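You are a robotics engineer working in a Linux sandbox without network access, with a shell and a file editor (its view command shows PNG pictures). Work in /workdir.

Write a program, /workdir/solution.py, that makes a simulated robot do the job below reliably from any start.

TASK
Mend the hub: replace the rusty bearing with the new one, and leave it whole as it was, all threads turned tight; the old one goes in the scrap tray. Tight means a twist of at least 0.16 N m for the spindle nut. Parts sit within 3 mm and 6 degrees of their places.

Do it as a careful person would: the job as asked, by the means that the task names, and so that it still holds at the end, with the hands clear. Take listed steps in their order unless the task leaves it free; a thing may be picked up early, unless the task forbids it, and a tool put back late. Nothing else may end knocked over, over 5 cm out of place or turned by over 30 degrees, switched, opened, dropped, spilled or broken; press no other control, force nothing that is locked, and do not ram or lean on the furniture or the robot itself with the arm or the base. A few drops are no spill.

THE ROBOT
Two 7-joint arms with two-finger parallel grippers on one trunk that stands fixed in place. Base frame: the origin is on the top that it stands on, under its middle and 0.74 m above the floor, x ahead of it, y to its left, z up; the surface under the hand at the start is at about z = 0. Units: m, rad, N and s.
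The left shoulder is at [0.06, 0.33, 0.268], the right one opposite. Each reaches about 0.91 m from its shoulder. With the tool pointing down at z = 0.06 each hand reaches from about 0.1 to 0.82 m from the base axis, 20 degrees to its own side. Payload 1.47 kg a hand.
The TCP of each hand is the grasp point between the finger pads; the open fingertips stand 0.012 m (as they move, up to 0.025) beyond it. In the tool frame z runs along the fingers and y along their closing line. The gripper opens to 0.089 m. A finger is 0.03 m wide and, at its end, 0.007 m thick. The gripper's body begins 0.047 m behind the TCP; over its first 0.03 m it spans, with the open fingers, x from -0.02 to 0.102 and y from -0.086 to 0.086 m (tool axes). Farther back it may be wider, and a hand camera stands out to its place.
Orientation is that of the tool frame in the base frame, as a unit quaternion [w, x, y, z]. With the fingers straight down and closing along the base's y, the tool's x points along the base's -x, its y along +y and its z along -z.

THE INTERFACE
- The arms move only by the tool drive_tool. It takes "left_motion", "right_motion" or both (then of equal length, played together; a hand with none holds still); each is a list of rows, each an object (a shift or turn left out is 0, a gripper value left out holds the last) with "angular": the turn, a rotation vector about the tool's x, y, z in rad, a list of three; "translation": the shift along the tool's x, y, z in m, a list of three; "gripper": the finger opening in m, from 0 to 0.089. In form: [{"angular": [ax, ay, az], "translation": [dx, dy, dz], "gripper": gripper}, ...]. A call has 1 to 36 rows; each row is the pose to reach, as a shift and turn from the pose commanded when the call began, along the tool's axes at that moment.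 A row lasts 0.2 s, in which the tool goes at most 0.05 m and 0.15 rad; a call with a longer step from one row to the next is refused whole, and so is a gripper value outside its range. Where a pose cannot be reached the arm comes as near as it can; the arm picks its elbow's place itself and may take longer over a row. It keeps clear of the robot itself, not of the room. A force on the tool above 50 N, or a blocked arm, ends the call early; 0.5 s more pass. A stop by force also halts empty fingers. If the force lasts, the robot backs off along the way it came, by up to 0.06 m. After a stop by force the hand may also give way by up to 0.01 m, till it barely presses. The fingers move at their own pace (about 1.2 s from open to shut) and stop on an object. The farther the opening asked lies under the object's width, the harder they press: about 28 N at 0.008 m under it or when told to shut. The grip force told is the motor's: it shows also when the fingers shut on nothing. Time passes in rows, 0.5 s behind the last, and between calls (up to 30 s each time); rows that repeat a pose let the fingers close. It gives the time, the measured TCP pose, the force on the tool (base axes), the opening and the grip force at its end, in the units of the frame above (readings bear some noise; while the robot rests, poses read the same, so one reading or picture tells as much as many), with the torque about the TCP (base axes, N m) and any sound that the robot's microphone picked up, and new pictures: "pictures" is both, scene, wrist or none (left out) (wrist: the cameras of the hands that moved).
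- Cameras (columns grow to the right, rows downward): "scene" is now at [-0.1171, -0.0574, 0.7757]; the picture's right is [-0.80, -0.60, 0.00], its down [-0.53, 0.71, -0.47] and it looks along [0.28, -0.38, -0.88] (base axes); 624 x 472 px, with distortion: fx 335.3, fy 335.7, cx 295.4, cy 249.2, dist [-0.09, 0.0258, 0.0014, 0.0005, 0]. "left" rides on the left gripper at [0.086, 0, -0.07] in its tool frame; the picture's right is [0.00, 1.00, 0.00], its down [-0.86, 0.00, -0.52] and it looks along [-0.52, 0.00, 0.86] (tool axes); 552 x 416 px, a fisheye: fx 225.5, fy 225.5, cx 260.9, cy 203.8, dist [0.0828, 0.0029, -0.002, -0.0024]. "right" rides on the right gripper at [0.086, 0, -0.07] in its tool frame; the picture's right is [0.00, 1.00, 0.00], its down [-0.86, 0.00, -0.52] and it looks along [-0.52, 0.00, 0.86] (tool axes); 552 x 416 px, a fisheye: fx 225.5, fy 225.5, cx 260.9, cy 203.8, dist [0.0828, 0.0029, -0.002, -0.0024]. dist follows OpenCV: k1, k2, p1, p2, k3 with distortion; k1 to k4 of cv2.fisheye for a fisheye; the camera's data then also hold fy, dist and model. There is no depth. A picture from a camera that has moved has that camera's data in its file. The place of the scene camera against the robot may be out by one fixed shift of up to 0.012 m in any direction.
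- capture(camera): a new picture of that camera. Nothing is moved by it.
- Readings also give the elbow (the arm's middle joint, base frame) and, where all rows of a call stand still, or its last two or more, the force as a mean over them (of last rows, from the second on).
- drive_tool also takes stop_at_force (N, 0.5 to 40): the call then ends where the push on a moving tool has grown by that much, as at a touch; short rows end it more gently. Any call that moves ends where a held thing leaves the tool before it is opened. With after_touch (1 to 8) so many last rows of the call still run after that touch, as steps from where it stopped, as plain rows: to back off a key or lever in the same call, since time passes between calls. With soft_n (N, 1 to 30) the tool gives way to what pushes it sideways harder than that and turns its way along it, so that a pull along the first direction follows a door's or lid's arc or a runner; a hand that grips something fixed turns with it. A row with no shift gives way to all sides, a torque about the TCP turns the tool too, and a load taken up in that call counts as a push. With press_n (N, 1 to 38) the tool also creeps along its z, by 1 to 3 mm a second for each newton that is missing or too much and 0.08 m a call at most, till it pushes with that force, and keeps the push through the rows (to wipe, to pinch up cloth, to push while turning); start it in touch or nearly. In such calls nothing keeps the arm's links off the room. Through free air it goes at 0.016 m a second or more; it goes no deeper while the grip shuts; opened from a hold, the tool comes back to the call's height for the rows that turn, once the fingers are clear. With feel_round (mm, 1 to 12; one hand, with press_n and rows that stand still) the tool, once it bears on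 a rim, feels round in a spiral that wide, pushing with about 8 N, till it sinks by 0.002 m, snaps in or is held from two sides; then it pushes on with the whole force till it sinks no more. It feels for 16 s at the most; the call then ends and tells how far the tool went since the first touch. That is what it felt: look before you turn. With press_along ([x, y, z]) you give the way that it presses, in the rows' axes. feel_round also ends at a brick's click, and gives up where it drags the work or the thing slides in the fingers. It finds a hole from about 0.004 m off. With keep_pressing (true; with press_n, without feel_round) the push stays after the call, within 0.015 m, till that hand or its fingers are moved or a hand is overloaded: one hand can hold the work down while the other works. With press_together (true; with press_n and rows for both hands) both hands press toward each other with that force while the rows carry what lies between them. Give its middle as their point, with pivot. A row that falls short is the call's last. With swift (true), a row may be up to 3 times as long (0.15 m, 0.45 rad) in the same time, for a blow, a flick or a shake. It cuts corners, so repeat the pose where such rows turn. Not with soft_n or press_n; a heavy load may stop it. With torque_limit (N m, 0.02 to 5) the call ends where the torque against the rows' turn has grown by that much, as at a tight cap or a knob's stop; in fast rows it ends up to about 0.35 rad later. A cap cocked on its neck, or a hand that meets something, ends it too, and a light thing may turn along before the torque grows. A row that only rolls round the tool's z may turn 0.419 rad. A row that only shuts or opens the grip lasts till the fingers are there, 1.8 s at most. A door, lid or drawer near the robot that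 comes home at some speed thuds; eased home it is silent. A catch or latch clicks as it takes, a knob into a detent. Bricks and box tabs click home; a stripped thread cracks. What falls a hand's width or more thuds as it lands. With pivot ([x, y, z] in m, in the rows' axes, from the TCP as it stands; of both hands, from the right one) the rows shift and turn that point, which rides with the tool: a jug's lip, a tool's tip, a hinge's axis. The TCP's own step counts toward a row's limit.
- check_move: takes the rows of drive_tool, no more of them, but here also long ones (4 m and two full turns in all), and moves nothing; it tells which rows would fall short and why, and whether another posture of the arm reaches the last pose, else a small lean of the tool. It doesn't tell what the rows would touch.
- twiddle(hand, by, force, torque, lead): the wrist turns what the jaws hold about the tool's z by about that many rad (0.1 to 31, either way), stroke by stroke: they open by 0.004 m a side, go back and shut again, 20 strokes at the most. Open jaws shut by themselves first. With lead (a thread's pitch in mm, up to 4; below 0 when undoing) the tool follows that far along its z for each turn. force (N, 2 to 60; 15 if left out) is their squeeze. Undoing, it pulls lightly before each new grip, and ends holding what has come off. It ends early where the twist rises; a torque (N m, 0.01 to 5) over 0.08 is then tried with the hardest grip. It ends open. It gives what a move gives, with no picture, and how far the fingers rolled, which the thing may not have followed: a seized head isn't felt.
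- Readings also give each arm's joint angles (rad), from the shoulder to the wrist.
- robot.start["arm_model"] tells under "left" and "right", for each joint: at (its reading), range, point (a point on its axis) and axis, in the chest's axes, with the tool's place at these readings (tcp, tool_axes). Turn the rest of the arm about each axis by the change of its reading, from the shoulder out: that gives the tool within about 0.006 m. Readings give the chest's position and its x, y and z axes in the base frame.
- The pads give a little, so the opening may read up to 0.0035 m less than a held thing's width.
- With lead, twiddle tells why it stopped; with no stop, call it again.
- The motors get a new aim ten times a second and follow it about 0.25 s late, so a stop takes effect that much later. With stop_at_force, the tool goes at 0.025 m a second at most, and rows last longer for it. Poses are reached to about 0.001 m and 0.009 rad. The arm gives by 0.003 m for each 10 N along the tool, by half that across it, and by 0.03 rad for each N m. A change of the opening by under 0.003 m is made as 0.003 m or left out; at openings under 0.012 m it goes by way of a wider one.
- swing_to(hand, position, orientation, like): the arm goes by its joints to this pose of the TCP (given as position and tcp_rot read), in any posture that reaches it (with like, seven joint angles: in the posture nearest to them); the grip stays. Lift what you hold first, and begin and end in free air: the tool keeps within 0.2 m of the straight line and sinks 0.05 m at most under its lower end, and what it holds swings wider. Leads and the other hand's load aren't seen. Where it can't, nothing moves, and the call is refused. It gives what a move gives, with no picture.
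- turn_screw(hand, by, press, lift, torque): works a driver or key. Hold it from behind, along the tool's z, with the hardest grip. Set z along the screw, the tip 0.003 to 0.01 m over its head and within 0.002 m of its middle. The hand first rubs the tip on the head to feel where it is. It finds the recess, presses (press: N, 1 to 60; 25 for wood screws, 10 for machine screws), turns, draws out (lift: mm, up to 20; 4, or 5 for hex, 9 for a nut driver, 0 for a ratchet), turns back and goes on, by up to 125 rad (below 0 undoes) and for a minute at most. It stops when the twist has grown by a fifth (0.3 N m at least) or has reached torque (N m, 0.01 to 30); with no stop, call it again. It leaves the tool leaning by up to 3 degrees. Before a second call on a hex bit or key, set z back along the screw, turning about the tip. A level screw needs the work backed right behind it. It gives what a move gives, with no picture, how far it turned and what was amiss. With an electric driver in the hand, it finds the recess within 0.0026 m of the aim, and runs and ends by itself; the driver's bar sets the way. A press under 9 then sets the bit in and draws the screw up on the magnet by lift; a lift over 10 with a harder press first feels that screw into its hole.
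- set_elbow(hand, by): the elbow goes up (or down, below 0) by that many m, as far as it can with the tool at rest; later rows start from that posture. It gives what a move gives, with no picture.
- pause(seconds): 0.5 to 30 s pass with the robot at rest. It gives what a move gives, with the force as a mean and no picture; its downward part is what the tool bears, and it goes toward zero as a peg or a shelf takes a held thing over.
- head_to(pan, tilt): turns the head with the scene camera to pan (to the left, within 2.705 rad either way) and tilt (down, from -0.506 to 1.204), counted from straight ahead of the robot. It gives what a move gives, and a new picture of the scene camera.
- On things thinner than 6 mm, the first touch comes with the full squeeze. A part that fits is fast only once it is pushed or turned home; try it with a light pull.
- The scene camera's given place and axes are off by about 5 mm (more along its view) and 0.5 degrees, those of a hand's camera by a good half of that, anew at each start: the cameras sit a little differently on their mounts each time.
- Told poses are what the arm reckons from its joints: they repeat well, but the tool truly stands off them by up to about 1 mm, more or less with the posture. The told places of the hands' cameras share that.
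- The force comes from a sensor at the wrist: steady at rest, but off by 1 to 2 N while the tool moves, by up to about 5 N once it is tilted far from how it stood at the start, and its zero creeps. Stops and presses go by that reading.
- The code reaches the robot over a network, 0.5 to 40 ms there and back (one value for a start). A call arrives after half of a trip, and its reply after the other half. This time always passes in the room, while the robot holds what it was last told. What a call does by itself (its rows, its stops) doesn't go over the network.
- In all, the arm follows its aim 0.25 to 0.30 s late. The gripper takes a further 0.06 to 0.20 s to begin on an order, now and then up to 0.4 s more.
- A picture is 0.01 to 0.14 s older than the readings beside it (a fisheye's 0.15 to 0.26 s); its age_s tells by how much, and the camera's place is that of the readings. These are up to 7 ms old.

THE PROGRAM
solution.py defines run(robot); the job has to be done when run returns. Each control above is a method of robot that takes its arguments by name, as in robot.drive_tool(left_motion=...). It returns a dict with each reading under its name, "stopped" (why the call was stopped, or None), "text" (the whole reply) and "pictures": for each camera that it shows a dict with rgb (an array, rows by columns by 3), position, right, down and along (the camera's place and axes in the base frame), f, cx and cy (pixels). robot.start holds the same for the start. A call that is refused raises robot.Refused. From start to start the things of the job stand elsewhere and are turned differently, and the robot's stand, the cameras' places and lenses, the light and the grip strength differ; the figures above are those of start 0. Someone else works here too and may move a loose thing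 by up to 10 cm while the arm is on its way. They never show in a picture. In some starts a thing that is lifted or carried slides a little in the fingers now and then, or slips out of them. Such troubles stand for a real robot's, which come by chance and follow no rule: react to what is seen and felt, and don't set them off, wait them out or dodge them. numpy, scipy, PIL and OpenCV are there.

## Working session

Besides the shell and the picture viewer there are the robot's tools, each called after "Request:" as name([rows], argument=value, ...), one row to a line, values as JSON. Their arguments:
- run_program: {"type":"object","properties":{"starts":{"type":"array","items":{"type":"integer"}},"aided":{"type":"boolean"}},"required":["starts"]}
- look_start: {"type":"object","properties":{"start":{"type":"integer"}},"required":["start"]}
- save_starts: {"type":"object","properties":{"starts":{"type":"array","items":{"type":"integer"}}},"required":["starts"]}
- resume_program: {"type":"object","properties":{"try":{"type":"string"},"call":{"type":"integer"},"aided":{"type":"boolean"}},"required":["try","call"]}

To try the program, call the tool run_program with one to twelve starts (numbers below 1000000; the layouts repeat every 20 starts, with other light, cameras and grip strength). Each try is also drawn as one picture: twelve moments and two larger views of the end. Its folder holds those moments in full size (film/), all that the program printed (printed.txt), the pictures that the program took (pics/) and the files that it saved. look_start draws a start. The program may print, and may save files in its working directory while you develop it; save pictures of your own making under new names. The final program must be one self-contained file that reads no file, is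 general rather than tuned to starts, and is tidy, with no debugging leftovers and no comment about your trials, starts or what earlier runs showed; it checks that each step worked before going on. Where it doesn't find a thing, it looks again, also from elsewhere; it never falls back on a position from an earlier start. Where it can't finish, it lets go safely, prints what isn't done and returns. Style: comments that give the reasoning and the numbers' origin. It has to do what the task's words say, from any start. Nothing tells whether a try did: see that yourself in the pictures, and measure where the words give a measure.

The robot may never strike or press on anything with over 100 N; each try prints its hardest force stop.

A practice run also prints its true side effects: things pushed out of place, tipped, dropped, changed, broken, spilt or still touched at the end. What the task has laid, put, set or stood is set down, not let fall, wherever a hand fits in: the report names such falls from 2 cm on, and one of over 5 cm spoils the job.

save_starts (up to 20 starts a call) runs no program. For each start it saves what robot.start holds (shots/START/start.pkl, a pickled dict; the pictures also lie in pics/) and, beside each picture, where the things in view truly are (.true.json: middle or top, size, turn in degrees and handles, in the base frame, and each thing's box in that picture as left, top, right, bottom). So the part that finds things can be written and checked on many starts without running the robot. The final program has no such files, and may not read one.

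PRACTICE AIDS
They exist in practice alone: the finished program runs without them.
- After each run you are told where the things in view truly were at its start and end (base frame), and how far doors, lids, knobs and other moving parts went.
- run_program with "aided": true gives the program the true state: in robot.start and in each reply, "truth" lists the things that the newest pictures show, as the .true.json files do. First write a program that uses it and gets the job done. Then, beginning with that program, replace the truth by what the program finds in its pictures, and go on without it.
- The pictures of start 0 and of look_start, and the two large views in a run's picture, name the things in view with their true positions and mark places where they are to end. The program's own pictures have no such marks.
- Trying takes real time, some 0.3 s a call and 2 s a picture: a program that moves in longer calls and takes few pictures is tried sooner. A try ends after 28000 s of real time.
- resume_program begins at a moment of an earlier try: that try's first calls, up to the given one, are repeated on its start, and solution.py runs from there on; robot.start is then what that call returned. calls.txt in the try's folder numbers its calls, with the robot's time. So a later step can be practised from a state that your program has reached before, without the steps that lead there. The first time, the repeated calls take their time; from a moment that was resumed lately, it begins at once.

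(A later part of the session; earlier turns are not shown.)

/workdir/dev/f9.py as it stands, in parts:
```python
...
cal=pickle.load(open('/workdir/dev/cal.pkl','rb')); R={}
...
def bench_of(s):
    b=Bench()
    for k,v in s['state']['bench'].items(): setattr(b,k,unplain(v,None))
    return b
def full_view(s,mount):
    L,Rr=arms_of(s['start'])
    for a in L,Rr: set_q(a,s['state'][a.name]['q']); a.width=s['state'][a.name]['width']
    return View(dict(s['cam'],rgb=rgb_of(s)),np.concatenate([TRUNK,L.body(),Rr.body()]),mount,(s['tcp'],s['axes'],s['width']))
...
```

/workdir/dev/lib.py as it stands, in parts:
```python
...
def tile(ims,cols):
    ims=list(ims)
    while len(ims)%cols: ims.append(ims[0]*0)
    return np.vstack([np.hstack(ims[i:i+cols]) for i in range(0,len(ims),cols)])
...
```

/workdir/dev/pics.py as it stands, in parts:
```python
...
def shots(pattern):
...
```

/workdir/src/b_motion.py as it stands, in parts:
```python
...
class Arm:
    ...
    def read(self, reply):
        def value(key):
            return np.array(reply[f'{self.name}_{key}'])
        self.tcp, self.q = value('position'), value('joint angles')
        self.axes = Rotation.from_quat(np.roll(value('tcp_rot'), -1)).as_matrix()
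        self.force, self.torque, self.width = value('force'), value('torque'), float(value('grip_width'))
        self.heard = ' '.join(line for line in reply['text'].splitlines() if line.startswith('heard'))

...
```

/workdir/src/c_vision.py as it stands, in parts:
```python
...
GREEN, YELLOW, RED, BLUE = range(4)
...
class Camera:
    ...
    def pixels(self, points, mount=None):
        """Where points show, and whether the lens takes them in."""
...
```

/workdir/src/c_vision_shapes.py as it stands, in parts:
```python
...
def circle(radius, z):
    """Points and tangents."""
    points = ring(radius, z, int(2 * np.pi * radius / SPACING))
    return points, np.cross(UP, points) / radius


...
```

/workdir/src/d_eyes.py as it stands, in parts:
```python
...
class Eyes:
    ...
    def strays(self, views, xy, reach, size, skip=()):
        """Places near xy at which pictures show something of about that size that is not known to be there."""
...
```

```bash
cd /workdir; sed -n 1,270p src/e_job.py
```

```text
# ---------------------------------------------------------------------------------------------
# The job
# ---------------------------------------------------------------------------------------------

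LOOK_HEIGHT = 0.085     # of the fingertips for a look at a loose part: above the tallest one
HOVER = 0.008           # of a part's foot above the spindle's end
FORCE_LIMIT = 40.0      # push fits take up to 35 N; the robot stops at 50 N
TWIST = 0.26            # the 0.16 N m asked for, and enough more to cover the sensor's noise and creep
# The jaws' opening and the most force for pressing a part home with the fingertips. At 18 mm the fingers'
# links stand straight, so the push does not spread them; above 34 N they slide off the hub body's rim.
PRESSES = {BODY: (0.043, 30.0), OUTER: (0.028, FORCE_LIMIT), RETAINER: (0.018, FORCE_LIMIT), CAP: (0.0, FORCE_LIMIT)}
# Where to try a part next when it catches on an edge of the spindle.
RETRIES = np.r_[np.zeros((2, 2)), ring(0.0013, 0, 4)[:, :2], turned(ring(0.0025, 0, 6)[:, :2], 0.4)]


class Job:
    def __init__(self, robot):
        self.bench = Bench()
        self.arms = [Arm(robot, name, self.bench) for name in ('left', 'right')]
        self.arms[0].other, self.arms[1].other = self.arms[::-1]
        self.eyes = Eyes(robot, self.arms, self.bench)
        self.worker = self.active = None    # the arm that works on the hub, and the one now in use
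        self.home = self.sweep = None       # the worker's heading over the hub, and its stroke on the nut
        self.studs = None                   # a heading between the wheel studs as they stood at first
        self.kept = {}                      # part: the spot kept free for it
        self.lanes = np.zeros((0, 4))       # spheres kept free for a leaning hand
        self.scrapped = False

    # ----- choosing arms, grips and places -----

    def use(self, arm):
        if arm is not self.active:
            arm.other.rest()
            self.active = arm
        return arm

    def choose_worker(self):
        """The arm with the most room at the hub, and the middle and length of its strokes on the nut."""
        bench, choices = self.bench, []
        for arm in self.arms:
            arm.choose_rests(np.array([bench.hub, bench.tray[:2], *bench.loose.values()]))
        for arm in self.arms:
            away = bench.hub - arm.chain.base
            body = self.room_at_hub(arm, grip_on(BODY), BODY.headings(bench.plate)).max()
            nut = self.room_at_hub(arm, grip_on(NUT), HEADINGS)
            for flats in 2, 1:
                # To either side, in steps of 15 degrees: half a stroke, and up to 30 degrees to meet the flats.
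                span = 2 * flats + 2
                for heading, room in zip(HEADINGS, np.min([np.roll(nut, k) for k in range(-span, span + 1)], 0)):
                    # Of equal ones: long strokes, the last joint and the reach near their middles.
                    strain = abs(wrap(heading - bearing_of(away))) + 5 * abs(norm(away) - 0.47) - 5 * flats
                    choices.append((min(room, body) - 0.001 * strain, min(room, body), arm, heading, flats * np.pi / 3))
        _, room, self.worker, self.home, self.sweep = max(choices, key=lambda choice: (choice[1] >= 0, choice[0]))
        if room < 0:
            raise Trouble('neither arm has room to work on the hub')

    def room_at_hub(self, arm, grip, headings):
        poses = grip.pose(self.bench.hub, grip.part.seat, headings)
        return arm.rate(poses, self.clearing(grip.part), opening=grip.opening, skip=('hub',))

    @staticmethod
    def clearing(part):
        """How far a part must rise from its seat to be clear of the hub."""
        return (RETAINER.seat + RETAINER.height if part is CAP else SPINDLE_TOP) + HOVER - part.seat

    def room_on_bench(self, arm, grip, xy, headings=HEADINGS):
        """The room to take or leave a part at places xy, for each heading."""
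        xy = np.asarray(xy)[..., None, :]
        poses = grip.pose(xy, self.drop(grip), np.broadcast_to(headings, xy.shape[:-2] + headings.shape))
        return arm.rate(poses, LOOK_HEIGHT - grip.part.tips, opening=grip.opening, skip=(grip.part,))

    @staticmethod
    def drop(grip):
        """How high a held part's foot still is when the fingers meet the bench."""
        corner = np.array([0.015 * np.sign(grip.lean), 0, tip_reach(grip.part.width)])
        return max(0.0, (hand_axes(0.0, grip.lean) @ (grip.foot - corner))[2])

    def choose_spot(self, part, uses):
        """A free spot near the hub at which each (arm, grip) of 'uses' has room."""
        bench = self.bench
        span = np.arange(-0.7, 0.7, 0.016)
        xy = bench.hub + np.stack(np.meshgrid(span, span), -1).reshape(-1, 2)
        for arm, _ in uses:
            xy = xy[np.abs(norm(xy - arm.chain.base) - 0.48) < 0.3]
        taken = np.r_[self.lanes[:, [0, 1, 3]], np.reshape([(*at, p.radius + 0.01) for p, at in self.kept.items() if p is not part], (-1, 3))]
        gap = np.minimum(bench.floor_gap(xy, skip=(part,)), (norm(xy[:, None] - taken[:, :2]) - taken[:, 2]).min(1, initial=1)) - part.radius
        xy, gap = xy[gap > 0.008], gap[gap > 0.008]
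        # Costs are in metres of carrying. Free bench around a part is worth a longer way, and so is room
        # for the arm. Behind the trunk or the leaflet is far, whatever the distance.
        way = np.dstack([np.linspace(bench.hub, xy, 12, axis=1), np.full((len(xy), 12), 0.05)])
        detour = 0.5 * (bench.leaflet_gap(way).min(1) < 0.02) + 1.0 * (xy[:, 0] < -0.08)
        cost = norm(xy - bench.hub) + 4 * np.maximum(0.04 - gap, 0) + detour
        best, best_cost = None, np.inf
        for batch in np.array_split(np.argsort(cost), 1 + len(xy) // 24):
            if not len(batch) or cost[batch[0]] > best_cost - 0.02:
                break
            room = np.full(len(batch), 0.012)
            for arm, grip in uses:
                if (room > 0).any():
                    # The second best heading counts, so that the part may end a little off the spot.
                    rooms = self.room_on_bench(arm, grip, xy[batch[room > 0]], HEADINGS[::2])
                    room[room > 0] = np.minimum(room[room > 0], np.sort(rooms, -1)[:, -2])
            total = np.where(room > 0.001, cost[batch] + 20 * (0.012 - room), np.inf)
            if total.min() < best_cost:
                best, best_cost = xy[batch[total.argmin()]], total.min()
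        if best is None:
            raise Trouble(f'there is no free spot for the {part.name}')
        return best

    def ways_to_take(self, part):
        """The arms and grips that have room at a loose part, the best first."""
        ways = []
        for arm in self.arms:
            for lean in (0.0, 0.35, NEW_GRIP.lean):
                grip = grip_on(part, lean)
                room = self.room_on_bench(arm, grip, self.bench.loose[part], part.headings(self.bench.spin.get(part))).max()
                ways.append((min(room, 0.008) - 0.002 * bool(lean) - 0.002 * (arm is not self.worker), room, arm, grip))
        return [(arm, grip) for _, room, arm, grip in sorted(ways, key=lambda way: -way[0]) if room >= 0]

    def keep_room(self):
        """Before the bench fills up, keep free what the exchange of the bearings and the hub body need."""
        bench, arm = self.bench, self.worker
        fitted, bench.fitted = bench.fitted, []
        try:
            self.keep_lane(NEW_GRIP, bench.hub, NEW.seat, self.room_at_hub(arm, NEW_GRIP, HEADINGS))
            room = self.room_on_bench(arm, NEW_GRIP, bench.loose[NEW])
            self.keep_lane(NEW_GRIP, bench.loose[NEW], 0.0, room)
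            uses = [(arm.other, grip_on(RUSTY))] * (not self.tray_poses(arm, RUSTY_GRIP)[1].max() > 0)
            if room.max() < 0.002:
                uses += self.ways_to_take(NEW)[:1]
            if uses:
                spot = self.kept[NEW] = self.choose_spot(NEW, [(arm, NEW_GRIP)] + uses)
                self.keep_lane(NEW_GRIP, spot, 0.0, self.room_on_bench(arm, NEW_GRIP, spot))
        finally:
            bench.fitted = fitted
        self.kept[BODY] = self.choose_spot(BODY, [(arm, grip_on(BODY))])

    def keep_lane(self, grip, xy, foot_z, rooms):
        pose = grip.pose(xy, foot_z, HEADINGS[(rooms + 0.1 * (np.roll(rooms, 1) + np.roll(rooms, -1)).clip(-0.01)).argmax()])
        hand = hand_spheres(grip.opening)
        hand = np.c_[hand[:, :3] @ hand_axes(pose[3], pose[4]).T + pose[:3], hand[:, 3]]
        self.lanes = np.r_[self.lanes, hand[hand[:, 2] - hand[:, 3] < BODY.height + 0.01]]

    # ----- on the bench -----

    def pick(self, arm, grip):
        """Take a loose part. It is looked for first, as someone may have moved it."""
        part, bench = grip.part, self.bench
        rise = LOOK_HEIGHT - part.tips
        self.use(arm)
        for _ in range(4):
            expected = bench.loose[part]
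            poses = arm.best(grip.pose(expected, 0.0, part.headings(bench.spin.get(part))), rise, opening=grip.opening, skip=(part,))
            heading = arm.travel(lifted(poses, rise), depth=rise, opening=grip.opening, skip=(part,))[3]
            self.eyes.locate(arm, part)
            turn = wrap(bench.spin[part] - heading, 2 * np.pi / part.fold) if part.fold else 0.0
            if norm(bench.loose[part] - expected) < 0.008 and abs(turn) < 0.15:
                break
        else:
            raise Trouble(f'the {part.name} does not stay where it is seen')
        pose = grip.pose(bench.loose[part], 0.0, heading + turn)
        arm.line(lifted(pose, part.height - part.tips + 0.006), hold=1)
        if arm.touch(pose, 0.005, step=0.004, force=3):
            arm.line(lifted(pose, rise))
            raise Trouble(f'the fingers met something beside the {part.name}')
        if part.tips < 0.002:
            # Too thin to trust the told height: feel for the bench. The tips reach farther as they close.
            if arm.touch(pose, -0.008, step=0.001, force=2):
                pose[2] = arm.tcp[2] + part.tips + (tip_reach(part.width) - tip_reach(arm.width)) * np.cos(grip.lean)
        arm.line(pose, step=0.004, hold=1)
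        try:
            arm.close(grip)
            del bench.loose[part]
        finally:
            arm.line(lifted(pose, 0.02), step=0.01)

    def fetch(self, arm, grip):
        """Get a loose part into a grip, first moving it if that grip has no room where it lies."""
        part = grip.part
        if self.room_on_bench(arm, grip, self.bench.loose[part], part.headings(self.bench.spin.get(part))).max() < 0.001:
            ways = self.ways_to_take(part)
            if not ways:
                raise Trouble(f'no hand has room at the {part.name}')
            if ways[0] != (arm, grip):
                self.pick(*ways[0])
                self.park(ways[0][0], then=(arm, grip))
        self.pick(arm, grip)

    def set_down(self, arm, pose):
        """Lower the held part from 15 mm above a pose till it stands, let go and lift the hand off."""
        grip, part = arm.grip, arm.grip.part
        arm.line(lifted(pose, 0.015), step=0.01, hold=1)
        if not arm.touch(pose, -0.012, step=0.0015):
            raise Trouble(f'the {part.name} finds nothing to stand on')
        self.bench.loose[part], self.bench.spin[part] = (arm.tcp + arm.axes @ grip.foot)[:2], pose[3]
        arm.release()
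        arm.line(lifted(pose, part.height - part.tips + 0.012), step=0.02)

    def park(self, arm, then=None):
        """Set the held part down on a free spot, where the (arm, grip) 'then' can take it again."""
        grip, part = arm.grip, arm.grip.part
        uses = [(arm, grip)] + [then] * bool(then)
        spot = self.kept.get(NEW if part is RUSTY else part)
        if (spot is None or self.bench.floor_gap(spot) < part.radius
                or min(self.room_on_bench(*use, spot).max() for use in uses) < 0.002):
            spot = self.choose_spot(NEW if part is RUSTY else part, uses)
        poses = arm.best(grip.pose(spot, self.drop(grip), HEADINGS), LOOK_HEIGHT, opening=grip.opening)
        pose = lifted(arm.travel(lifted(poses, 0.04), depth=0.04, opening=grip.opening), -0.04)
        self.eyes.look(arm)
        self.set_down(arm, pose)

    # ----- the scrap tray -----

    def tray_poses(self, arm, grip):
        """Poses that hold a part just over the tray's floor, and their room. A part held upright may also
        go in a little tilted, which shifts the wrist by up to 8 cm when the tray is too near or too far."""
        tray, poses = self.bench.tray, []
        for tilt in (0.0,) if grip.lean else (0.0, 0.16, 0.32):
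            tilted = replace(grip, lean=grip.lean + tilt)
            foot_z = TRAY_FLOOR + max(self.drop(tilted), grip.part.radius * np.sin(tilt))
            for shift in (0.0, 0.018) if grip.lean else (0.0,):
                # A leaning hand has its camera low in front, so it may stand off toward that side.
                poses.append(tilted.pose(tray[:2] + shift * unit(HEADINGS + tray[2]), foot_z, HEADINGS + tray[2]))
        poses = np.concatenate(poses)
        return poses, arm.rate(poses, 0.06, opening=grip.opening, skip=(grip.part,)) - 0.01 * (poses[:, 4] - grip.lean)

    def scrap(self):
        """Bring the rusty bearing from the spindle into the tray, by way of the bench if need be."""
        if RUSTY in self.bench.fitted:
            self.take_off(RUSTY)
        for _ in range(4):
            arm = next((arm for arm in self.arms if arm.grip), None)
            if arm is None or self.tray_poses(arm, arm.grip)[1].max() < 0:
                taker = max(self.arms, key=lambda arm: self.tray_poses(arm, grip_on(RUSTY))[1].max())
                if arm:
                    self.park(arm, then=(taker, grip_on(RUSTY)))
                self.fetch(taker, grip_on(RUSTY))
                arm = taker
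            poses, room = self.tray_poses(arm, arm.grip)
            if room.max() < 0:
                raise Trouble('no hand has room in the tray')
            poses = poses[np.argsort(-room)[:3]][np.sort(-room)[:3] <= 0]
            expected = self.bench.tray
            pose = lifted(arm.travel(lifted(poses, 0.09), depth=0.09, opening=arm.grip.opening), -0.09)
            self.eyes.locate_tray(arm)
            if norm(self.bench.tray[:2] - expected[:2]) < 0.007:
                pose[:2] += self.bench.tray[:2] - expected[:2]
                self.set_down(arm, pose)
                arm.line(lifted(pose, 0.09))
                self.eyes.locate(arm, RUSTY)
                if square_gap(self.bench.loose[RUSTY], self.bench.tray[:2], self.bench.tray[2]) < TRAY_HALF - RUSTY.radius:
                    self.scrapped = True
                    return
        raise Trouble('the rusty bearing is not in the tray')

    # ----- on the spindle -----

    def over_spindle(self, grip, rise):
        """Bring the worker's hand over the hub. Gives the heading that it has there."""
        arm, part = self.use(self.worker), grip.part
        poses = grip.pose(self.bench.hub, part.seat, [self.home] if part is NUT else part.headings(self.studs))
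        poses = arm.best(poses, rise, near=self.home, opening=grip.opening, skip=('hub',))
        return arm.travel(lifted(poses, rise), depth=rise, opening=grip.opening, skip=('hub',))[3]

    def take_off(self, part):
        """Take the top part off the spindle, and hold it above."""
        arm, bench = self.worker, self.bench
        grip = {RUSTY: RUSTY_GRIP, WASHER: WASHER_GRIP}.get(part, grip_on(part))
```

```bash
cd /workdir; sed -n 271,520p src/e_job.py
```

```text
        rise = max(self.clearing(part), 0.04)
        heading = self.over_spindle(grip, rise)
        self.eyes.check_top(arm, part)
        if part is NUT:
            heading += wrap(bench.spin[NUT] - heading + self.sweep / 2, np.pi / 3) - self.sweep / 2
        pose = grip.pose(bench.hub, part.seat, heading)
        arm.line(lifted(pose, rise), hold=1)
        zero = arm.force
        if arm.touch(pose, 0.0, step=0.005, force=4):
            arm.line(lifted(pose, rise))
            raise Trouble(f'the fingers met something beside the {part.name}')
        arm.close(grip)
        if part is NUT:
            pose = self.unscrew(pose)
        self.draw_off(pose, zero)
        bench.fitted.remove(part)
        self.eyes.check_grip(arm)

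    def draw_off(self, pose, zero):
        arm, part = self.worker, self.worker.grip.part
        weight = 6.5 if part is BODY else 1.0
        for rise, step in (0.012, 0.0015), (self.clearing(part), 0.004):
            while arm.tcp[2] < pose[2] + rise - 0.002 and arm.touch(pose, rise, step, force=weight + 4):
                start = arm.tcp[2]
                for pull in arm.strain(pose, -1, zero):
                    if pull > FORCE_LIMIT:
                        arm.ease(pose)
                        arm.release()
                        raise Trouble(f'the {part.name} is stuck')
                    if pull < weight + 2 and arm.tcp[2] > start + 0.003:
                        break

    def stroke(self, pose, angle, **options):
        """Turn the held nut from a pose, following its thread. Gives the pose reached and whether the twist stopped it."""
        end = pose + [0, 0, PITCH * angle / (2 * np.pi), angle, 0]
        stopped = self.worker.line(end, hold=1, **options)
        if stopped:
            end = pose + (end - pose) * wrap(self.worker.pose[3] - pose[3]) / angle
        return end, stopped

    def regrip(self, pose, turn):
        """Let go of the nut, turn the hand back and grip again."""
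        arm, grip = self.worker, self.worker.grip
        arm.release()
        pose = pose + [0, 0, 0, turn, 0]
        arm.line(pose, hold=1)
        arm.close(grip)
        return pose

    def unscrew(self, pose):
        """Undo the held nut till a light pull lifts it. Gives its seat's pose for the heading reached."""
        arm, seat_z = self.worker, pose[2]
        for turns in np.arange(self.sweep, 7 * 2 * np.pi, self.sweep) / (2 * np.pi):
            pose, blocked = self.stroke(pose, self.sweep, torque_limit=1.0)
            if blocked:
                arm.release()
                raise Trouble('the nut does not turn')
            # The thread is about four turns long, so pulling is of no use before the third.
            if turns > 2.9:
                height = arm.tcp[2]
                arm.line(np.r_[pose[:2], height + 0.004, pose[3:]], hold=2)
                if arm.tcp[2] > height + 0.002:
                    return np.r_[pose[:2], seat_z, pose[3:]]
                arm.line(pose)
            pose = self.regrip(pose, -self.sweep)
        arm.release()
        raise Trouble('the nut does not come off')

    def put_on(self):
        """Fit the part that the worker holds."""
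        arm, bench, part = self.worker, self.bench, self.worker.grip.part
        rise = self.clearing(part)
        heading = self.over_spindle(arm.grip, rise + 0.004)
        if part is NUT:
            heading += self.sweep / 2
        for shift in RETRIES:
            self.eyes.check_grip(arm)
            pose = arm.grip.pose(bench.hub + shift, part.seat, heading)
            arm.line(lifted(pose, rise), hold=1)
            zero = arm.force
            if self.slide_on(pose, zero):
                break
            arm.ease(pose)
            self.draw_off(pose, zero)
        else:
            raise Trouble(f'the {part.name} does not go onto the spindle')
        if part is NUT:
            self.screw_on(np.r_[pose[:2], arm.tcp[2] - 0.001, pose[3:]], pose[2])
        arm.release()
        bench.fitted.append(part)
        arm.line(np.r_[arm.tcp[:2], pose[2] + max(rise, 0.04), arm.pose[3:]], step=0.015)

    def slide_on(self, pose, zero):
        """Lower the held part as far as it goes in the fingers. True if that is far enough."""
        arm, part, shifts = self.worker, self.worker.grip.part, 0
        # The nut comes to rest on its thread, the snap fits on their beads, the hub body on the bearing's rib.
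        rest = {NUT: 0.007, RETAINER: 0.001, CAP: 0.001, BODY: 0.007}.get(part, 0.0) + 0.0025
        while arm.touch(pose, -0.005):
            above, load = arm.tcp[2] - pose[2], arm.force - zero
            if above < rest and (above < 0.0025 or norm(load[:2]) < 1.2):
                return True
            if part.seat + above < SPINDLE_TOP - 0.004 and norm(load[:2]) >= 1.2 and shifts < 5:
                # The spindle is in the bore and pushes the part toward its axis.
                pose[:2], shifts = pose[:2] + 0.0005 * load[:2] / norm(load[:2]), shifts + 1
                continue
            if above < rest:
                return True
            if part in (NUT, RETAINER, CAP) or part.seat + above > SPINDLE_TOP - 0.002:
                return False
            if part is OUTER and part.seat + above < OUTER.seat + OUTER.height:
                return self.push_in(pose, zero)
            stalls = 0
            while stalls < 5:
                before = arm.tcp[2]
                arm.wring(pose, 5.0, 0.12 if arm.grip.lean else 0.2, spiral=0.0005 * stalls)
                if arm.tcp[2] - pose[2] < 0.0008 or (arm.tcp[2] < before - 0.001 and abs(arm.force[2] - zero[2]) < 1):
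                    break
                stalls = stalls + 1 if arm.tcp[2] > before - 0.0004 else 0
            else:
                return arm.tcp[2] - pose[2] < rest
        raise Trouble(f'the {part.name} finds no seat')

    def push_in(self, pose, zero):
        """Push the outer bearing, a sliding fit, as far in as the grip bears. The fingertips do the rest."""
        arm = self.worker
        for push in arm.strain(pose, 1, zero):
            left = arm.tcp[2] - pose[2]
            if left < 0.001 or push > 22:
                arm.ease(pose)
                return left < 0.015

    def screw_on(self, pose, seat_z):
        """Run the held nut down its thread and tighten it."""
        arm = self.worker
        zero = arm.torque[2]
        for _ in np.arange(0, 8 * 2 * np.pi, self.sweep):
            # Slow rows, as the stop comes late and the seat is stiff (1.5 N m / rad).
            end, seated = self.stroke(pose, -self.sweep, turn=0.085, torque_limit=0.12)
            pose = np.r_[end[:2], max(end[2], seat_z), end[3:]]
            if seated or arm.torque[2] - zero > 0.12:
                for _ in range(25):
                    if arm.torque[2] - zero > TWIST:
                        return
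                    pose = pose - [0, 0, 0, 0.02, 0]
                    arm.line(pose, hold=2)
            back = wrap(self.home - pose[3]) + self.sweep / 2
            pose = self.regrip(pose, back - wrap(back, np.pi / 3))
        raise Trouble('the nut does not get tight')

    def press_home(self, part):
        """Press a fitted part down with the ends of the fingers."""
        arm = self.worker
        opening, limit = PRESSES[part]
        pose = np.array([*self.bench.hub, part.seat + part.height + tip_reach(opening), self.home, 0])
        clear = max(0.012, SPINDLE_TOP + 0.006 - part.seat - part.height)
        arm.line(lifted(pose, clear + 0.015))
        arm.jaws(opening)
        arm.line(lifted(pose, clear), hold=1)
        zero, home = arm.force, False
        if arm.touch(pose, -0.004):
            for push in arm.strain(pose, 1, zero):
                snaps = part in (CAP, RETAINER)
                home = 'snap' in arm.heard if snaps else push > 21 and arm.tcp[2] - pose[2] < 0.0012
                if home or push > limit:
                    break
            arm.ease(pose)
        left = arm.tcp[2] - pose[2]
        arm.line(lifted(pose, clear + 0.015), step=0.015)
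        if not home or abs(left) > 0.003:
            raise Trouble(f'the {part.name} is not home')

    # ----- the steps -----

    def prepare(self):
        self.eyes.survey()
        self.choose_worker()
        self.use(self.worker)
        self.eyes.locate_hub(self.worker, self.home)
        self.studs = self.bench.spin[BODY]
        self.keep_room()

    def strip(self, part):
        if part in self.bench.fitted:
            self.take_off(part)
        if self.worker.grip:
            self.park(self.worker)

    def refit(self, part):
        if part not in self.bench.fitted:
            if not self.worker.grip:
                self.fetch(self.worker, NEW_GRIP if part is NEW else grip_on(part))
            self.put_on()
        if part in PRESSES:
            self.press_home(part)
        self.eyes.check_top(self.worker, part)

    def finish(self):
        self.worker.rest()

    def steps(self):
        yield 'find the hub, the new bearing and the tray', self.prepare, ()
        for part in STACK:
            yield f'take off the {part.name}', self.strip, (part,)
        yield 'put the rusty bearing in the tray', self.scrap, ()
        for part in NEW, *reversed(STACK):
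            yield f'fit the {part.name}', self.refit, (part,)
        yield 'take the hands away', self.finish, ()

    def attempt(self, step, arguments):
        for tries_left in range(3, -1, -1):
            try:
                return step(*arguments)
            except Trouble as trouble:
                if not tries_left:
                    raise
                print(f'Trying again: {trouble}.')
                self.recover(trouble)

    def recover(self, trouble):
        """Get the hand out of wherever a step went wrong, and find what it lost."""
        arm, bench = self.active, self.bench
        if arm is None:
            return
        if arm.grip and arm.grip.part in bench.fitted:
            arm.release()
        if isinstance(trouble, Dropped):
            arm.jaws(trouble.part.width + 0.012)
        at_hub = norm(arm.tcp[:2] - bench.hub) < 0.04
        arm.line(np.r_[arm.tcp[:2], max(arm.tcp[2], HUB_LOOK if at_hub else 0.11), arm.pose[3:]], step=0.01)
        if isinstance(trouble, Dropped) and trouble.part not in bench.fitted:
            self.eyes.locate(arm, trouble.part)


def run(robot):
    job = Job(robot)
    steps = list(job.steps())
    for done, (_, step, arguments) in enumerate(steps):
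        try:
            job.attempt(step, arguments)
        except (Trouble, robot.Refused) as trouble:
            print(f'Giving up: {trouble}. Not done: ' + '; '.join(name for name, *_ in steps[done:]) + '.')
            return
    print('The hub is mended.')
```

```bash
cat /tmp/bash_jobs.1000/82f7af19de9f/stdout | tail -60; cat /tmp/bash_jobs.1000/82f7af19de9f/stderr | tail; cd /workdir; cat dev/f9.py
```

```text
start1 260 tray True [-2.6 -0.8] -0.4 0.1s
start10 226 tray True [ 1.3 -0.9] -0.2 0.1s
start10 235 new bearing True True [148.7  63.5] [-0.44778038  0.8505979  -0.27563736] 0 [0.35, -0.258, 0.01] 5.2s
start12 266 tray True [0.2 0.9] -0.3 0.1s
start13 266 tray True [-2.1 -1. ] 0.1 0.1s
start13 268 tray True [-0.9 -2.2] 0.0 0.1s
start13 289 new bearing False True [ 2.4 -2. ] None 0 [0.094, -0.036, 0.01] 3.1s
start14 228 tray True [-1.1  1.1] -0.3 0.1s
start2 208 tray True [-0.8  0.7] 0.1 0.1s
start3 226 tray True [0.8 1. ] 0.2 0.1s
start3 237 new bearing True True [-3.6 -1.8] None 0 [0.325, -0.21, 0.01] 5.4s
start3 367 spindle nut True True [13.3 81. ] [ 0.78233073 -0.62286325  0.        ] 0 [0.248, -0.033, 0.007] 2.3s
start5 205 tray True [ 0.2 -2.7] -0.0 0.1s
start5 213 new bearing True True [ 18.6 125.3] None 0 [0.154, -0.032, 0.01] 3.6s
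start5 215 new bearing True True [73.6 75.2] [ 0.96121621 -0.00935122 -0.27563736] 0 [0.154, -0.032, 0.01] 5.5s
start9 211 rusty bearing False True [-0.4  3.1] None 0 [0.238, -0.056, 0.01] 4.0s
start9 219 tray True [ 5. -1.] -0.1 0.1s
start9 225 rusty bearing False True [ 4.2 -0.9] None 0 [0.45, -0.431, 0.014] 4.5s
start9 295 outer bearing True True [-58.4 104.1] None 74 [0.287, -0.088, 0.02] 7.2s
start9 297 outer bearing True True [ -6.4 113.6] [-0.46438716 -0.8856323   0.        ] 74 [0.287, -0.088, 0.02] 7.2s
start9 307 outer bearing True True [ -4.7 113.8] [-0.46333157 -0.886185    0.        ] 74 [0.285, -0.088, 0.02] 6.9s
start9 316 outer bearing True True [ -5.2 112.8] [-0.47833152 -0.87817934  0.        ] 74 [0.285, -0.088, 0.02] 6.9s
{'park': [3, 6, 2, 6, 4, 6, 6, 3, 4, 2, 6, 3, 6, 6, 5, 1, 6, 1, 2, 5, 1, 6, 2, 6, 5, 0, 3, 5, 0, 6, 6, 6, 6, 3, 1, 6, 3, 5, 6, 6, 6, 0, 6, 4, 2, 6, 6, 6, 6, 2, 6, 4, 2, 4, 6, 6, 0, 1, 4, 2, 4, 3, 6, 6, 1, 6, 0, 4, 3, 6, 6, 3, 3, 1, 4, 6, 6, 6, 1, 3, 3, 6, 5, 5, 1], 'locate': [3, 2, 0, 0, 1, 5, 0, 6, 0, 3, 0, 0, 4, 0, 0, 5, 5, 5, 0, 2, 0, 0, 4, 0, 0, 6, 2, 1, 2, 1, 0, 5, 5, 0, 2, 0, 4, 0, 0, 4, 3, 3, 2, 6, 0, 5, 1, 1, 0, 3, 6, 3, 5, 1, 2, 6, 2, 4, 0, 4, 3, 5, 5, 0, 4, 2, 2, 0, 0, 2, 5, 0, 6, 0, 0, 2, 0, 0, 4, 0, 0, 0, 4, 0, 1, 1, 1]}

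real	11m38.237s
user	11m25.071s
sys	0m52.795s
"""spot / spot_tray / strays on logged pictures"""
exec(open('/workdir/dev/f2.py').read().rsplit('\nif __name__',1)[0])
cal=pickle.load(open('/workdir/dev/cal.pkl','rb')); R={}
np.set_printoptions(suppress=True,linewidth=200)
def bench_of(s):
    b=Bench()
    for k,v in s['state']['bench'].items(): setattr(b,k,unplain(v,None))
    return b
def full_view(s,mount):
    L,Rr=arms_of(s['start'])
    for a in L,Rr: set_q(a,s['state'][a.name]['q']); a.width=s['state'][a.name]['width']
    return View(dict(s['cam'],rgb=rgb_of(s)),np.concatenate([TRUNK,L.body(),Rr.body()]),mount,(s['tcp'],s['axes'],s['width']))
if __name__=='__main__':
  for run,(hub,mount,hand) in cal.items():
    for s in shots(run):
        if not ({'locate','locate_tray','park'}&set(s['where'])): continue
        v=full_view(s,mount*(s['hand']==hand)); b=bench_of(s); E=Eyes(None,[],b); t0=time.time()
        if 'locate_tray' in s['where']:
            t=s['truth']['scrap tray']; b.tray=b.tray+[0.05,-0.06,0.4]; ok=E.spot_tray(v)
            print(run[4:],s['call'],'tray',ok,((b.tray[:2]-t['centre'][:2])*1000).round(1),np.degrees(wrap(b.tray[2]-np.radians(t['yaw']),np.pi/2)).round(1),'%.1fs'%(time.time()-t0)); continue
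        if 'locate' in s['where']:
            p=RUSTY if s['step']=='scrap' else BYNAME[s['step'].split(' ',1)[1]]; t=s['truth'].get(p)
            if not t: continue
            b.loose[p]=np.array(t['centre'][:2])+0.06*unit(s['call']*1.0); ok=E.spot(v,p); e=(b.loose[p]-t['centre'][:2])*1000
            if not ok or norm(e)>3 or p in b.tipped or t['tilt']>1: print(run[4:],s['call'],p.name,s['hand']==hand,ok,e.round(1),b.tipped.get(p),t['tilt'],t['centre'],'%.1fs'%(time.time()-t0))
            b.loose[p]=np.array(t['centre'][:2])
        st=[((q-s['tcp'][:2])*1000).round() for q in E.strays([v],s['tcp'][:2],0.13,0.04) if norm(q-s['tcp'][:2])<0.1]
        R.setdefault(s['where'][-2],[]).append(len(st))
  print(R)
```

```bash
cd /workdir; cat dev/mock.py dev/mockall.sh build.sh dev/pics.py dev/sub.py dev/resume.py dev/log.py
```

```text
"""Kinematic stand-in for the robot, to try the planning offline. usage: mock.py layouts..."""
exec(open('/workdir/dev/lib.py').read())
STUB=True
exec(compile(open('/workdir/src/z_dev.py').read(),'dev','exec'),globals())
class Refused(Exception): pass
class Mock:
    Refused=Refused
    def __init__(s,i,shake=None):
        s.d=sweep(i); s.start=s.d['start']; s.T=T=true_things(i); s.b=b=true_bench(i); s.clock=0; s.heads=0
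        b.plate=np.radians(T['alloy hub body']['yaw'])
        s.A=dict(zip(('left','right'),arms_of(s.start,b)))
        s.foot={p:np.r_[b.hub,p.seat] for p in b.fitted}; s.foot[NEW]=np.r_[b.loose[NEW],0]
        s.yaw={p:b.plate for p in s.foot}; s.nut=4.4*2*np.pi; s.held={}; s.F={n:np.zeros(3) for n in s.A}; s.Tq={n:np.zeros(3) for n in s.A}
        s.worst=(1,'')
    def reply(s,stopped=None,text=''):
        r=dict(stopped=stopped,text=text,clock=round(s.clock,1),pictures={})
        for n,a in s.A.items():
            r.update({n+'_position':a.tcp.tolist(),n+'_tcp_rot':np.roll(Rotation.from_matrix(a.axes).as_quat(),1).tolist(),n+'_force':s.F[n].tolist(),n+'_torque':s.Tq[n].tolist(),n+'_grip_width':a.width,n+'_joint angles':a.q.tolist()})
        return r
    def truth(s):
        return [dict(name=NAMES[p],centre=(f+[0,0,p.height/2]).tolist(),yaw=np.degrees(s.yaw[p]),tilt=0) for p,f in s.foot.items()]+[s.T['scrap tray']]
    def head_to(s,pan,tilt):
        r=s.reply(); r['pictures']=s.d['sweep'][int(round(pan/0.75))+2]['pictures']; r['truth']=s.truth(); return r
    def capture(s,camera):
        r=s.reply(); r['pictures']={camera:s.start['pictures'][camera]}; r['truth']=s.truth(); return r
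    def check(s,a,what):
        near=norm(a.tcp[:2]-s.b.hub)<0.05
        skip=('hub',)*bool(near)+tuple(p for p,xy in s.b.loose.items() if norm(xy-a.tcp[:2])<0.04)
        r=float(a.room(a.q,skip=skip,grip=a.grip))
        if r<s.worst[0]: s.worst=(r,f"{STATE.get('step')} {LOG[-1]['where'][1:]} {what} {(np.array(a.terms)*1000).round()} {a.pose.round(2)}")
    def swing_to(s,hand,position,orientation,like):
        a=s.A[hand]
        for q in np.linspace(a.q,like,12): set_q(a,q); s.check(a,'swing')
        s.clock+=3; return s.reply()
    def support(s,p,xy):
        if norm(xy-s.b.hub)<0.006: return p.seat+(min(s.nut,4*2*np.pi)/2/np.pi*PITCH if p is NUT else 0)
        return TRAY_FLOOR if square_gap(xy,s.b.tray[:2],s.b.tray[2])<0.06 else 0
    def drive_tool(s,left_motion=None,right_motion=None,stop_at_force=None,torque_limit=None,**kw):
        n='left' if left_motion else 'right'; a=s.A[n]; rows=left_motion or right_motion; o,R=a.aim; text=''; stopped=None
        assert len(rows)<=36
        pp,pR=o,R
        for row in rows:
            p,X=o+R@row['translation'],R@rotation(row['angular'])
            assert norm(p-pp)<0.0501 and norm(rotvec(pR.T@X))<0.1501,('long row',norm(p-pp),norm(rotvec(pR.T@X)))
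            s.clock+=max(0.2,norm(p-pp)/0.025 if stop_at_force else 0); pp,pR=p,X; h0=a.pose[3]
            pose=np.array([*p,bearing_of(X[:,1])+np.pi/2,np.arcsin(-X[2,0])]); turn=wrap(pose[3]-h0)
            low=tip_reach(a.width)*np.cos(pose[4])+0.015*np.sin(pose[4]); high=9; s.Tq[n]=np.zeros(3); top=None
            if n in s.held:
                part,foot=s.held[n]; f=p+X@foot; on=norm(f[:2]-s.b.hub)<0.006
                if part is NUT and on and s.foot[NUT][2]<0.1105:
                    s.nut=min(s.nut+turn,4.4*2*np.pi); s.Tq[n][2]=max(0,-s.nut)*1.5
                    if s.nut<3.99*2*np.pi: high=s.support(part,f[:2])-(X@foot)[2]
                    if torque_limit and s.Tq[n][2]>torque_limit: stopped='the torque asked'
                low=max(low,s.support(part,f[:2])-(X@foot)[2])
            elif norm(p[:2]-s.b.hub)<0.006 and s.b.fitted and a.width<s.b.fitted[-1].width-0.005:
                top=s.b.fitted[-1]; low=top.seat+top.height+tip_reach(a.width)
            z=np.clip(p[2],low,max(low,high)); s.F[n]=np.array([0,0,(z-p[2])/0.0005]); pose[2]=z
            if top and s.F[n][2]>20: text='heard: snap'
            q,miss=a.chain.solve(a.q,pose,6); set_q(a,q); a.aim=p,X
            if miss>0.002: text='out of reach'; a.aim=a.tcp,a.axes; break
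            if n in s.held: s.foot[part]=a.tcp+a.axes@foot; s.yaw[part]+=turn
            if 'gripper' in row:
                g=row['gripper']; assert 0<=g<=0.089,g
                s.clock+=0.6*(len(rows)==1)
                if n in s.held and g>part.width:
                    del s.held[n]; f=s.foot[part]; sup=s.support(part,f[:2]); a.grip=None
                    if f[2]-sup>0.012: print('FALL',part.name,f[2]-sup)
                    f[2]=sup
                    if norm(f[:2]-s.b.hub)<0.006: s.b.fitted.append(part)
                    else: s.b.loose[part]=f[:2].copy()
                elif n not in s.held:
                    tip=a.tcp+a.axes[:,2]*0.02
                    for c in s.b.fitted[-1:]+list(s.b.loose):
                        f=s.foot[c]
                        if norm(f[:2]-tip[:2])<0.02 and f[2]-0.012<tip[2]<f[2]+c.height and g<c.width<a.width:
                            s.held[n]=(c,(f-a.tcp)@a.axes); a.grip=Grip(c,pose[4],tuple(s.held[n][1]),0.07)
                            s.b.loose.pop(c) if c in s.b.loose else s.b.fitted.remove(c); break
                a.width=s.held[n][0].width-0.001 if n in s.held else g
            s.check(a,'drive')
            if stop_at_force and abs(s.F[n][2])>0.01: s.F[n]=np.sign(s.F[n])*stop_at_force; stopped='the force asked'
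            if stopped: a.aim=a.tcp,a.axes; break
        s.clock+=0.5
        return s.reply(stopped,text)
MAPS=[]
def draw(j,i):
    b=j.bench; g=np.arange(0,1.5,0.004); xy=np.stack(np.meshgrid(1.0-g[:310],0.75-g,indexing='ij'),-1); px=lambda p:(int((0.75-p[1])/0.004),int((1.0-p[0])/0.004))
    im=np.zeros(xy.shape[:2]+(3,),'u1'); im[b.inside(xy)>0]=(60,90,60); im[(b.floor_gap(xy)<0)&(b.inside(xy)>0.012)]=(140,140,140)
    seen=set()
    for e in LOG:
        for k,v in e.get('state',{}).get('bench',{}).get('loose',{}).items():
            key=(k[1],*np.round(v,2))
            if key not in seen:
                seen.add(key); p=[p for p in NAMES if p.name==k[1]][0]; cv2.circle(im,px(v),int(p.radius/0.004),(0,255,255),1); cv2.putText(im,k[1].split()[-1][:2] if 'bear' not in k[1] else k[1][0].upper(),(px(v)[0]-6,px(v)[1]+4),0,0.35,(255,255,255),1)
    for l in j.lanes: cv2.circle(im,px(l),1,(255,0,255),-1)
    cv2.putText(im,str(i),(3,14),0,0.5,(0,255,255),1); return im
if __name__=='__main__':
    for i in [int(a) for a in sys.argv[1:] if a.isdigit()]:
        LOG.clear(); TRUTH.clear(); STATE.clear(); STATE['mock']=True; t=time.time()
        m=Mock(i); print('---',i); run(m); j=STATE['job']
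        print('  worker',j.worker and j.worker.name,'worst %.4f'%m.worst[0],m.worst[1],'swings',sum(e['call']=='swing_to' for e in LOG),'picks',sum('pick' in e['where'] and 'close' in e['where'] for e in LOG),'%.0fs'%(time.time()-t),flush=True)
        if 'map' in sys.argv: MAPS.append(draw(j,i))
    if 'map' in sys.argv: cv2.imwrite(f'/workdir/pics/map{i}.png',tile(MAPS,min(5,len(MAPS))))
export OMP_NUM_THREADS=1 OPENBLAS_NUM_THREADS=1; cd /workdir
(timeout 560 python3 dev/mock.py $(seq 0 9) $1 > /tmp/a.txt 2>&1 &  timeout 560 python3 dev/mock.py $(seq 10 19) $1 > /tmp/b.txt 2>&1; wait); cat /tmp/a.txt /tmp/b.txt | grep -v "^  off\|^The hub\|^Giving" | sed "s/'attempt', //; s/step finish//; s/'//g" | tr '\n' ' ' | sed 's/--- /\n/g' | cut -c1-260
#!/bin/bash
# usage: build.sh final | stub | dev
cd /workdir
if [ "$1" = final ]; then cat src/[a-y]_*.py > solution.py
else ( cat src/[a-y]_*.py; echo; echo "STUB = $([ "$1" = stub ] && echo True || echo False)"; cat src/z_dev.py ) > solution.py; fi
python3 -m py_compile solution.py && echo built $1
"""All hand pictures of runs with their state and truth."""
exec(open('/workdir/dev/lib.py').read())
STUB=False
exec(compile(open('/workdir/src/z_dev.py').read(),'dev','exec'),globals())
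import os
PARTS={n:p for p,n in NAMES.items()}; BYNAME={p.name:p for p in NAMES}
def shots(pattern):
    for d in sorted(glob.glob(f'/workdir/runs/{pattern}')):
        D=pickle.load(open(d+'/log.pkl','rb')); files=sorted(glob.glob(d+'/pics/*.png'),key=lambda f:int(os.path.basename(f).split('_')[0])); files=[f for f in files if not os.path.basename(f).startswith('000')]
        caps=[(i,e) for i,e in enumerate(D['log'],1) if e.get('cams')]
        assert len(caps)==len(files),(d,len(caps),len(files))
        for (i,e),f in zip(caps,files):
            if e['call']!='capture': continue
            h=e['kw']['camera']; r=e['reply']; st=e['state']
            yield dict(run=d.split('/')[-1],call=i,file=f,hand=h,cam=e['cams'][h],what=e['where'][-3] if e['where'][-2]=='look' else e['where'][-2],where=e['where'],step=e['step'],state=st,start=D['start'],reply=r,
                       tcp=st[h]['tcp'],axes=st[h]['axes'],width=st[h]['width'],
                       truth={PARTS.get(t['name'],t['name']):t for t in r.get('truth',[]) if 'centre' in t},grip=st[h]['grip'])
def rgb_of(s): return cv2.imread(s['file'])[...,::-1]
def view_of(s,mount=np.zeros(6)): return View(dict(s['cam'],rgb=rgb_of(s)),np.array([[0,0,-5,0.01]]),mount,(s['tcp'],s['axes'],s['width']))
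def fitted_of(s): return [BYNAME[k[1]] for k in s['state']['bench']['fitted']]
def crop(view,centre,size=300,half=100,fits=(),text=''):
    u=view.camera.pixels(np.array(centre))[0]; k=size/2/half
    M=np.array([[k,0,size/2-u[0]*k],[0,k,size/2-u[1]*k]]); im=cv2.warpAffine(np.clip(view.rgb[...,::-1]*1.25,0,255).astype('u1'),M,(size,size),flags=cv2.INTER_CUBIC)
    for f in fits:
        for p in view.camera.pixels(f.foot+f.points)[0]*k+M[:,2]:
            x,y=int(round(p[0])),int(round(p[1]))
            if 0<=x<size and 0<=y<size: im[y,x]=(255,0,255); im[y-1,x]=im[y,x-1]=(255,0,255)
    cv2.putText(im,text,(2,12),0,0.42,(0,255,255),1); return im
if __name__=='__main__':
    for s in shots(sys.argv[1]): print(s['call'],s['file'][-13:],s['where'][-3:],s['step'],end=' | ')
def sub(p,*pairs):
    s=open(p).read()
    for a,b in pairs:
        assert s.count(a)==1,(p,a,s.count(a)); s=s.replace(a,b)
    open(p,'w').write(s)
"""usage: resume.py run call experiment.py [stub]: builds solution.py to go on after that call"""
import sys,glob,pickle,subprocess
RUN,call,exp=sys.argv[1],int(sys.argv[2]),sys.argv[3]
subprocess.run(['/workdir/build.sh',sys.argv[4] if len(sys.argv)>4 else 'stub'])
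state=None
if call:
    L=pickle.load(open(glob.glob(f'/workdir/runs/*{RUN}')[-1]+'/log.pkl','rb'))['log']
    first=int(sys.argv[5]) if len(sys.argv)>5 else 0     # calls before that run began
    state=L[call-first].get('state')
    if state is None or 'job' not in state:
        exec(open('/workdir/dev/lib.py').read())
        i=int(RUN.split('start')[1]); b=true_bench(i%20); old=[e['state'] for e in L[:call] if 'state' in e][-1]
        P=lambda n:('PART',n); w=[n for n,a in old['arms'].items() if a['grip']][0]
        state=dict(bench=dict(normals=b.normals,edges=b.edges,fence=b.fence,leaflet=b.leaflet,hub=old['hub'],plate=old['plate'],tray=old['tray'],
            loose={P(k):v for k,v in old['loose'].items()},spin={P(k):v for k,v in old['spin'].items()},fitted=[P(k) for k in old['fitted']]),
            job=dict(worker=('ARM',w),active=('ARM',w),home=np.radians(75),sweep=2.094,studs=old['plate']))
        for n,a in old['arms'].items(): state[n]=dict(rests=a['q'][None],grip=a['grip'] and ('GRIP',*a['grip'],0.063))
open('/workdir/solution.py','a').write(f'\nSAVED = {pickle.dumps(state) if state else None!r}\n'+open(exp).read())
"""usage: log.py run_dir from to [filter]"""
import pickle,sys,glob,numpy as np
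from scipy.spatial.transform import Rotation
d=glob.glob(f'/workdir/runs/*{sys.argv[1]}')[-1]; D=pickle.load(open(d+'/log.pkl','rb')); L=D['log']
def f(v,k=1,n=1): return '['+' '.join(f'{x*k:.{n}f}' for x in v)+']'
if len(sys.argv)==2:
    last=None; out=[]
    for i,e in enumerate(L,1):
        if e['step']!=last: out.append(f"{i}:{e['step']}"); last=e['step']
    print(', '.join(out)); sys.exit()
a,b=int(sys.argv[2]),int(sys.argv[3]); flt=sys.argv[4] if len(sys.argv)>4 else ''
for i,e in enumerate(L,1):
    if not a<=i<=b: continue
    w='>'.join(x for x in e['where'] if x not in('attempt','drive','line','line_to','call','strip','refit','look','jaws'))
    if flt and not any(x in w for x in flt.split(',')): continue
    r=e.get('reply')
    if r is None: print(i,w,'REFUSED',e['kw']); continue
    kw=e['kw']; h=kw.get('hand') or kw.get('camera') or ('left' if 'left_motion' in kw else 'right')
    if e['call']=='capture' or e['call']=='head_to': print(i,w,e['call']); continue
    R=Rotation.from_quat(np.roll(r[h+'_tcp_rot'],-1)).as_matrix()
    known=('clock','left_','right_','chest','head')
    t=[l for l in r['text'].split('\n') if not l.startswith(known) and 'joints allow' not in l and 'stops so far' not in l and not l.startswith('stopped in')]
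    st=r['stopped'] or ''
    print(i,w[-34:],h[0],f(r[h+'_position'],1000),'h%.0f l%.0f'%(np.degrees(np.arctan2(R[1,1],R[0,1]))+90,np.degrees(np.arcsin(-R[2,0]))),'F',f(r[h+'_force']),'Tz %.2f'%r[h+'_torque'][2],'w%.1f'%(r[h+'_grip_width']*1000),'STOP' if 'asked' in st else st[:70],' '.join(t)[:int(sys.argv[5]) if len(sys.argv)>5 else 120], f(r[h+'_joint angles'],1,2) if len(sys.argv)>6 else '')
```

```bash
cd /workdir; cat > dev/f10.py <<'E'
exec(open('/workdir/dev/f9.py').read().rsplit('\nif __name__',1)[0])
ims=[]
for run,(hub,mount,hand) in list(cal.items())[:12]:
    S=[s for s in shots(run) if 'park' in s['where']]
    s=S[len(ims)%len(S)]
    v=full_view(s,mount*(s['hand']==hand)); b=bench_of(s); E=Eyes(None,[],b)
    st=E.strays([v],s['tcp'][:2],0.13,0.04)
    im=np.ascontiguousarray(v.rgb[...,::-1].astype('u1'))
    g=(v.hues[...,GREEN]<0.3)&(v.clear>0.99)
    im2=im.copy(); im2[g]=(0.5*im2[g]+(100,0,100)).astype('u1'); im2[v.clear<0.99]//=3
    for q in st:
        u=v.camera.pixels(np.r_[q,0.008])[0]; cv2.circle(im2,(int(u[0]),int(u[1])),6,(0,255,255),2)
    cv2.putText(im2,run[4:]+' '+s['step'],(3,14),0,0.6,(0,255,255),2)
    ims.append(cv2.resize(im2,(440,330)))
cv2.imwrite('/workdir/pics/strays.png',tile(ims,4))
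E
OMP_NUM_THREADS=1 python3 dev/f10.py
```

```text
(no output)
```

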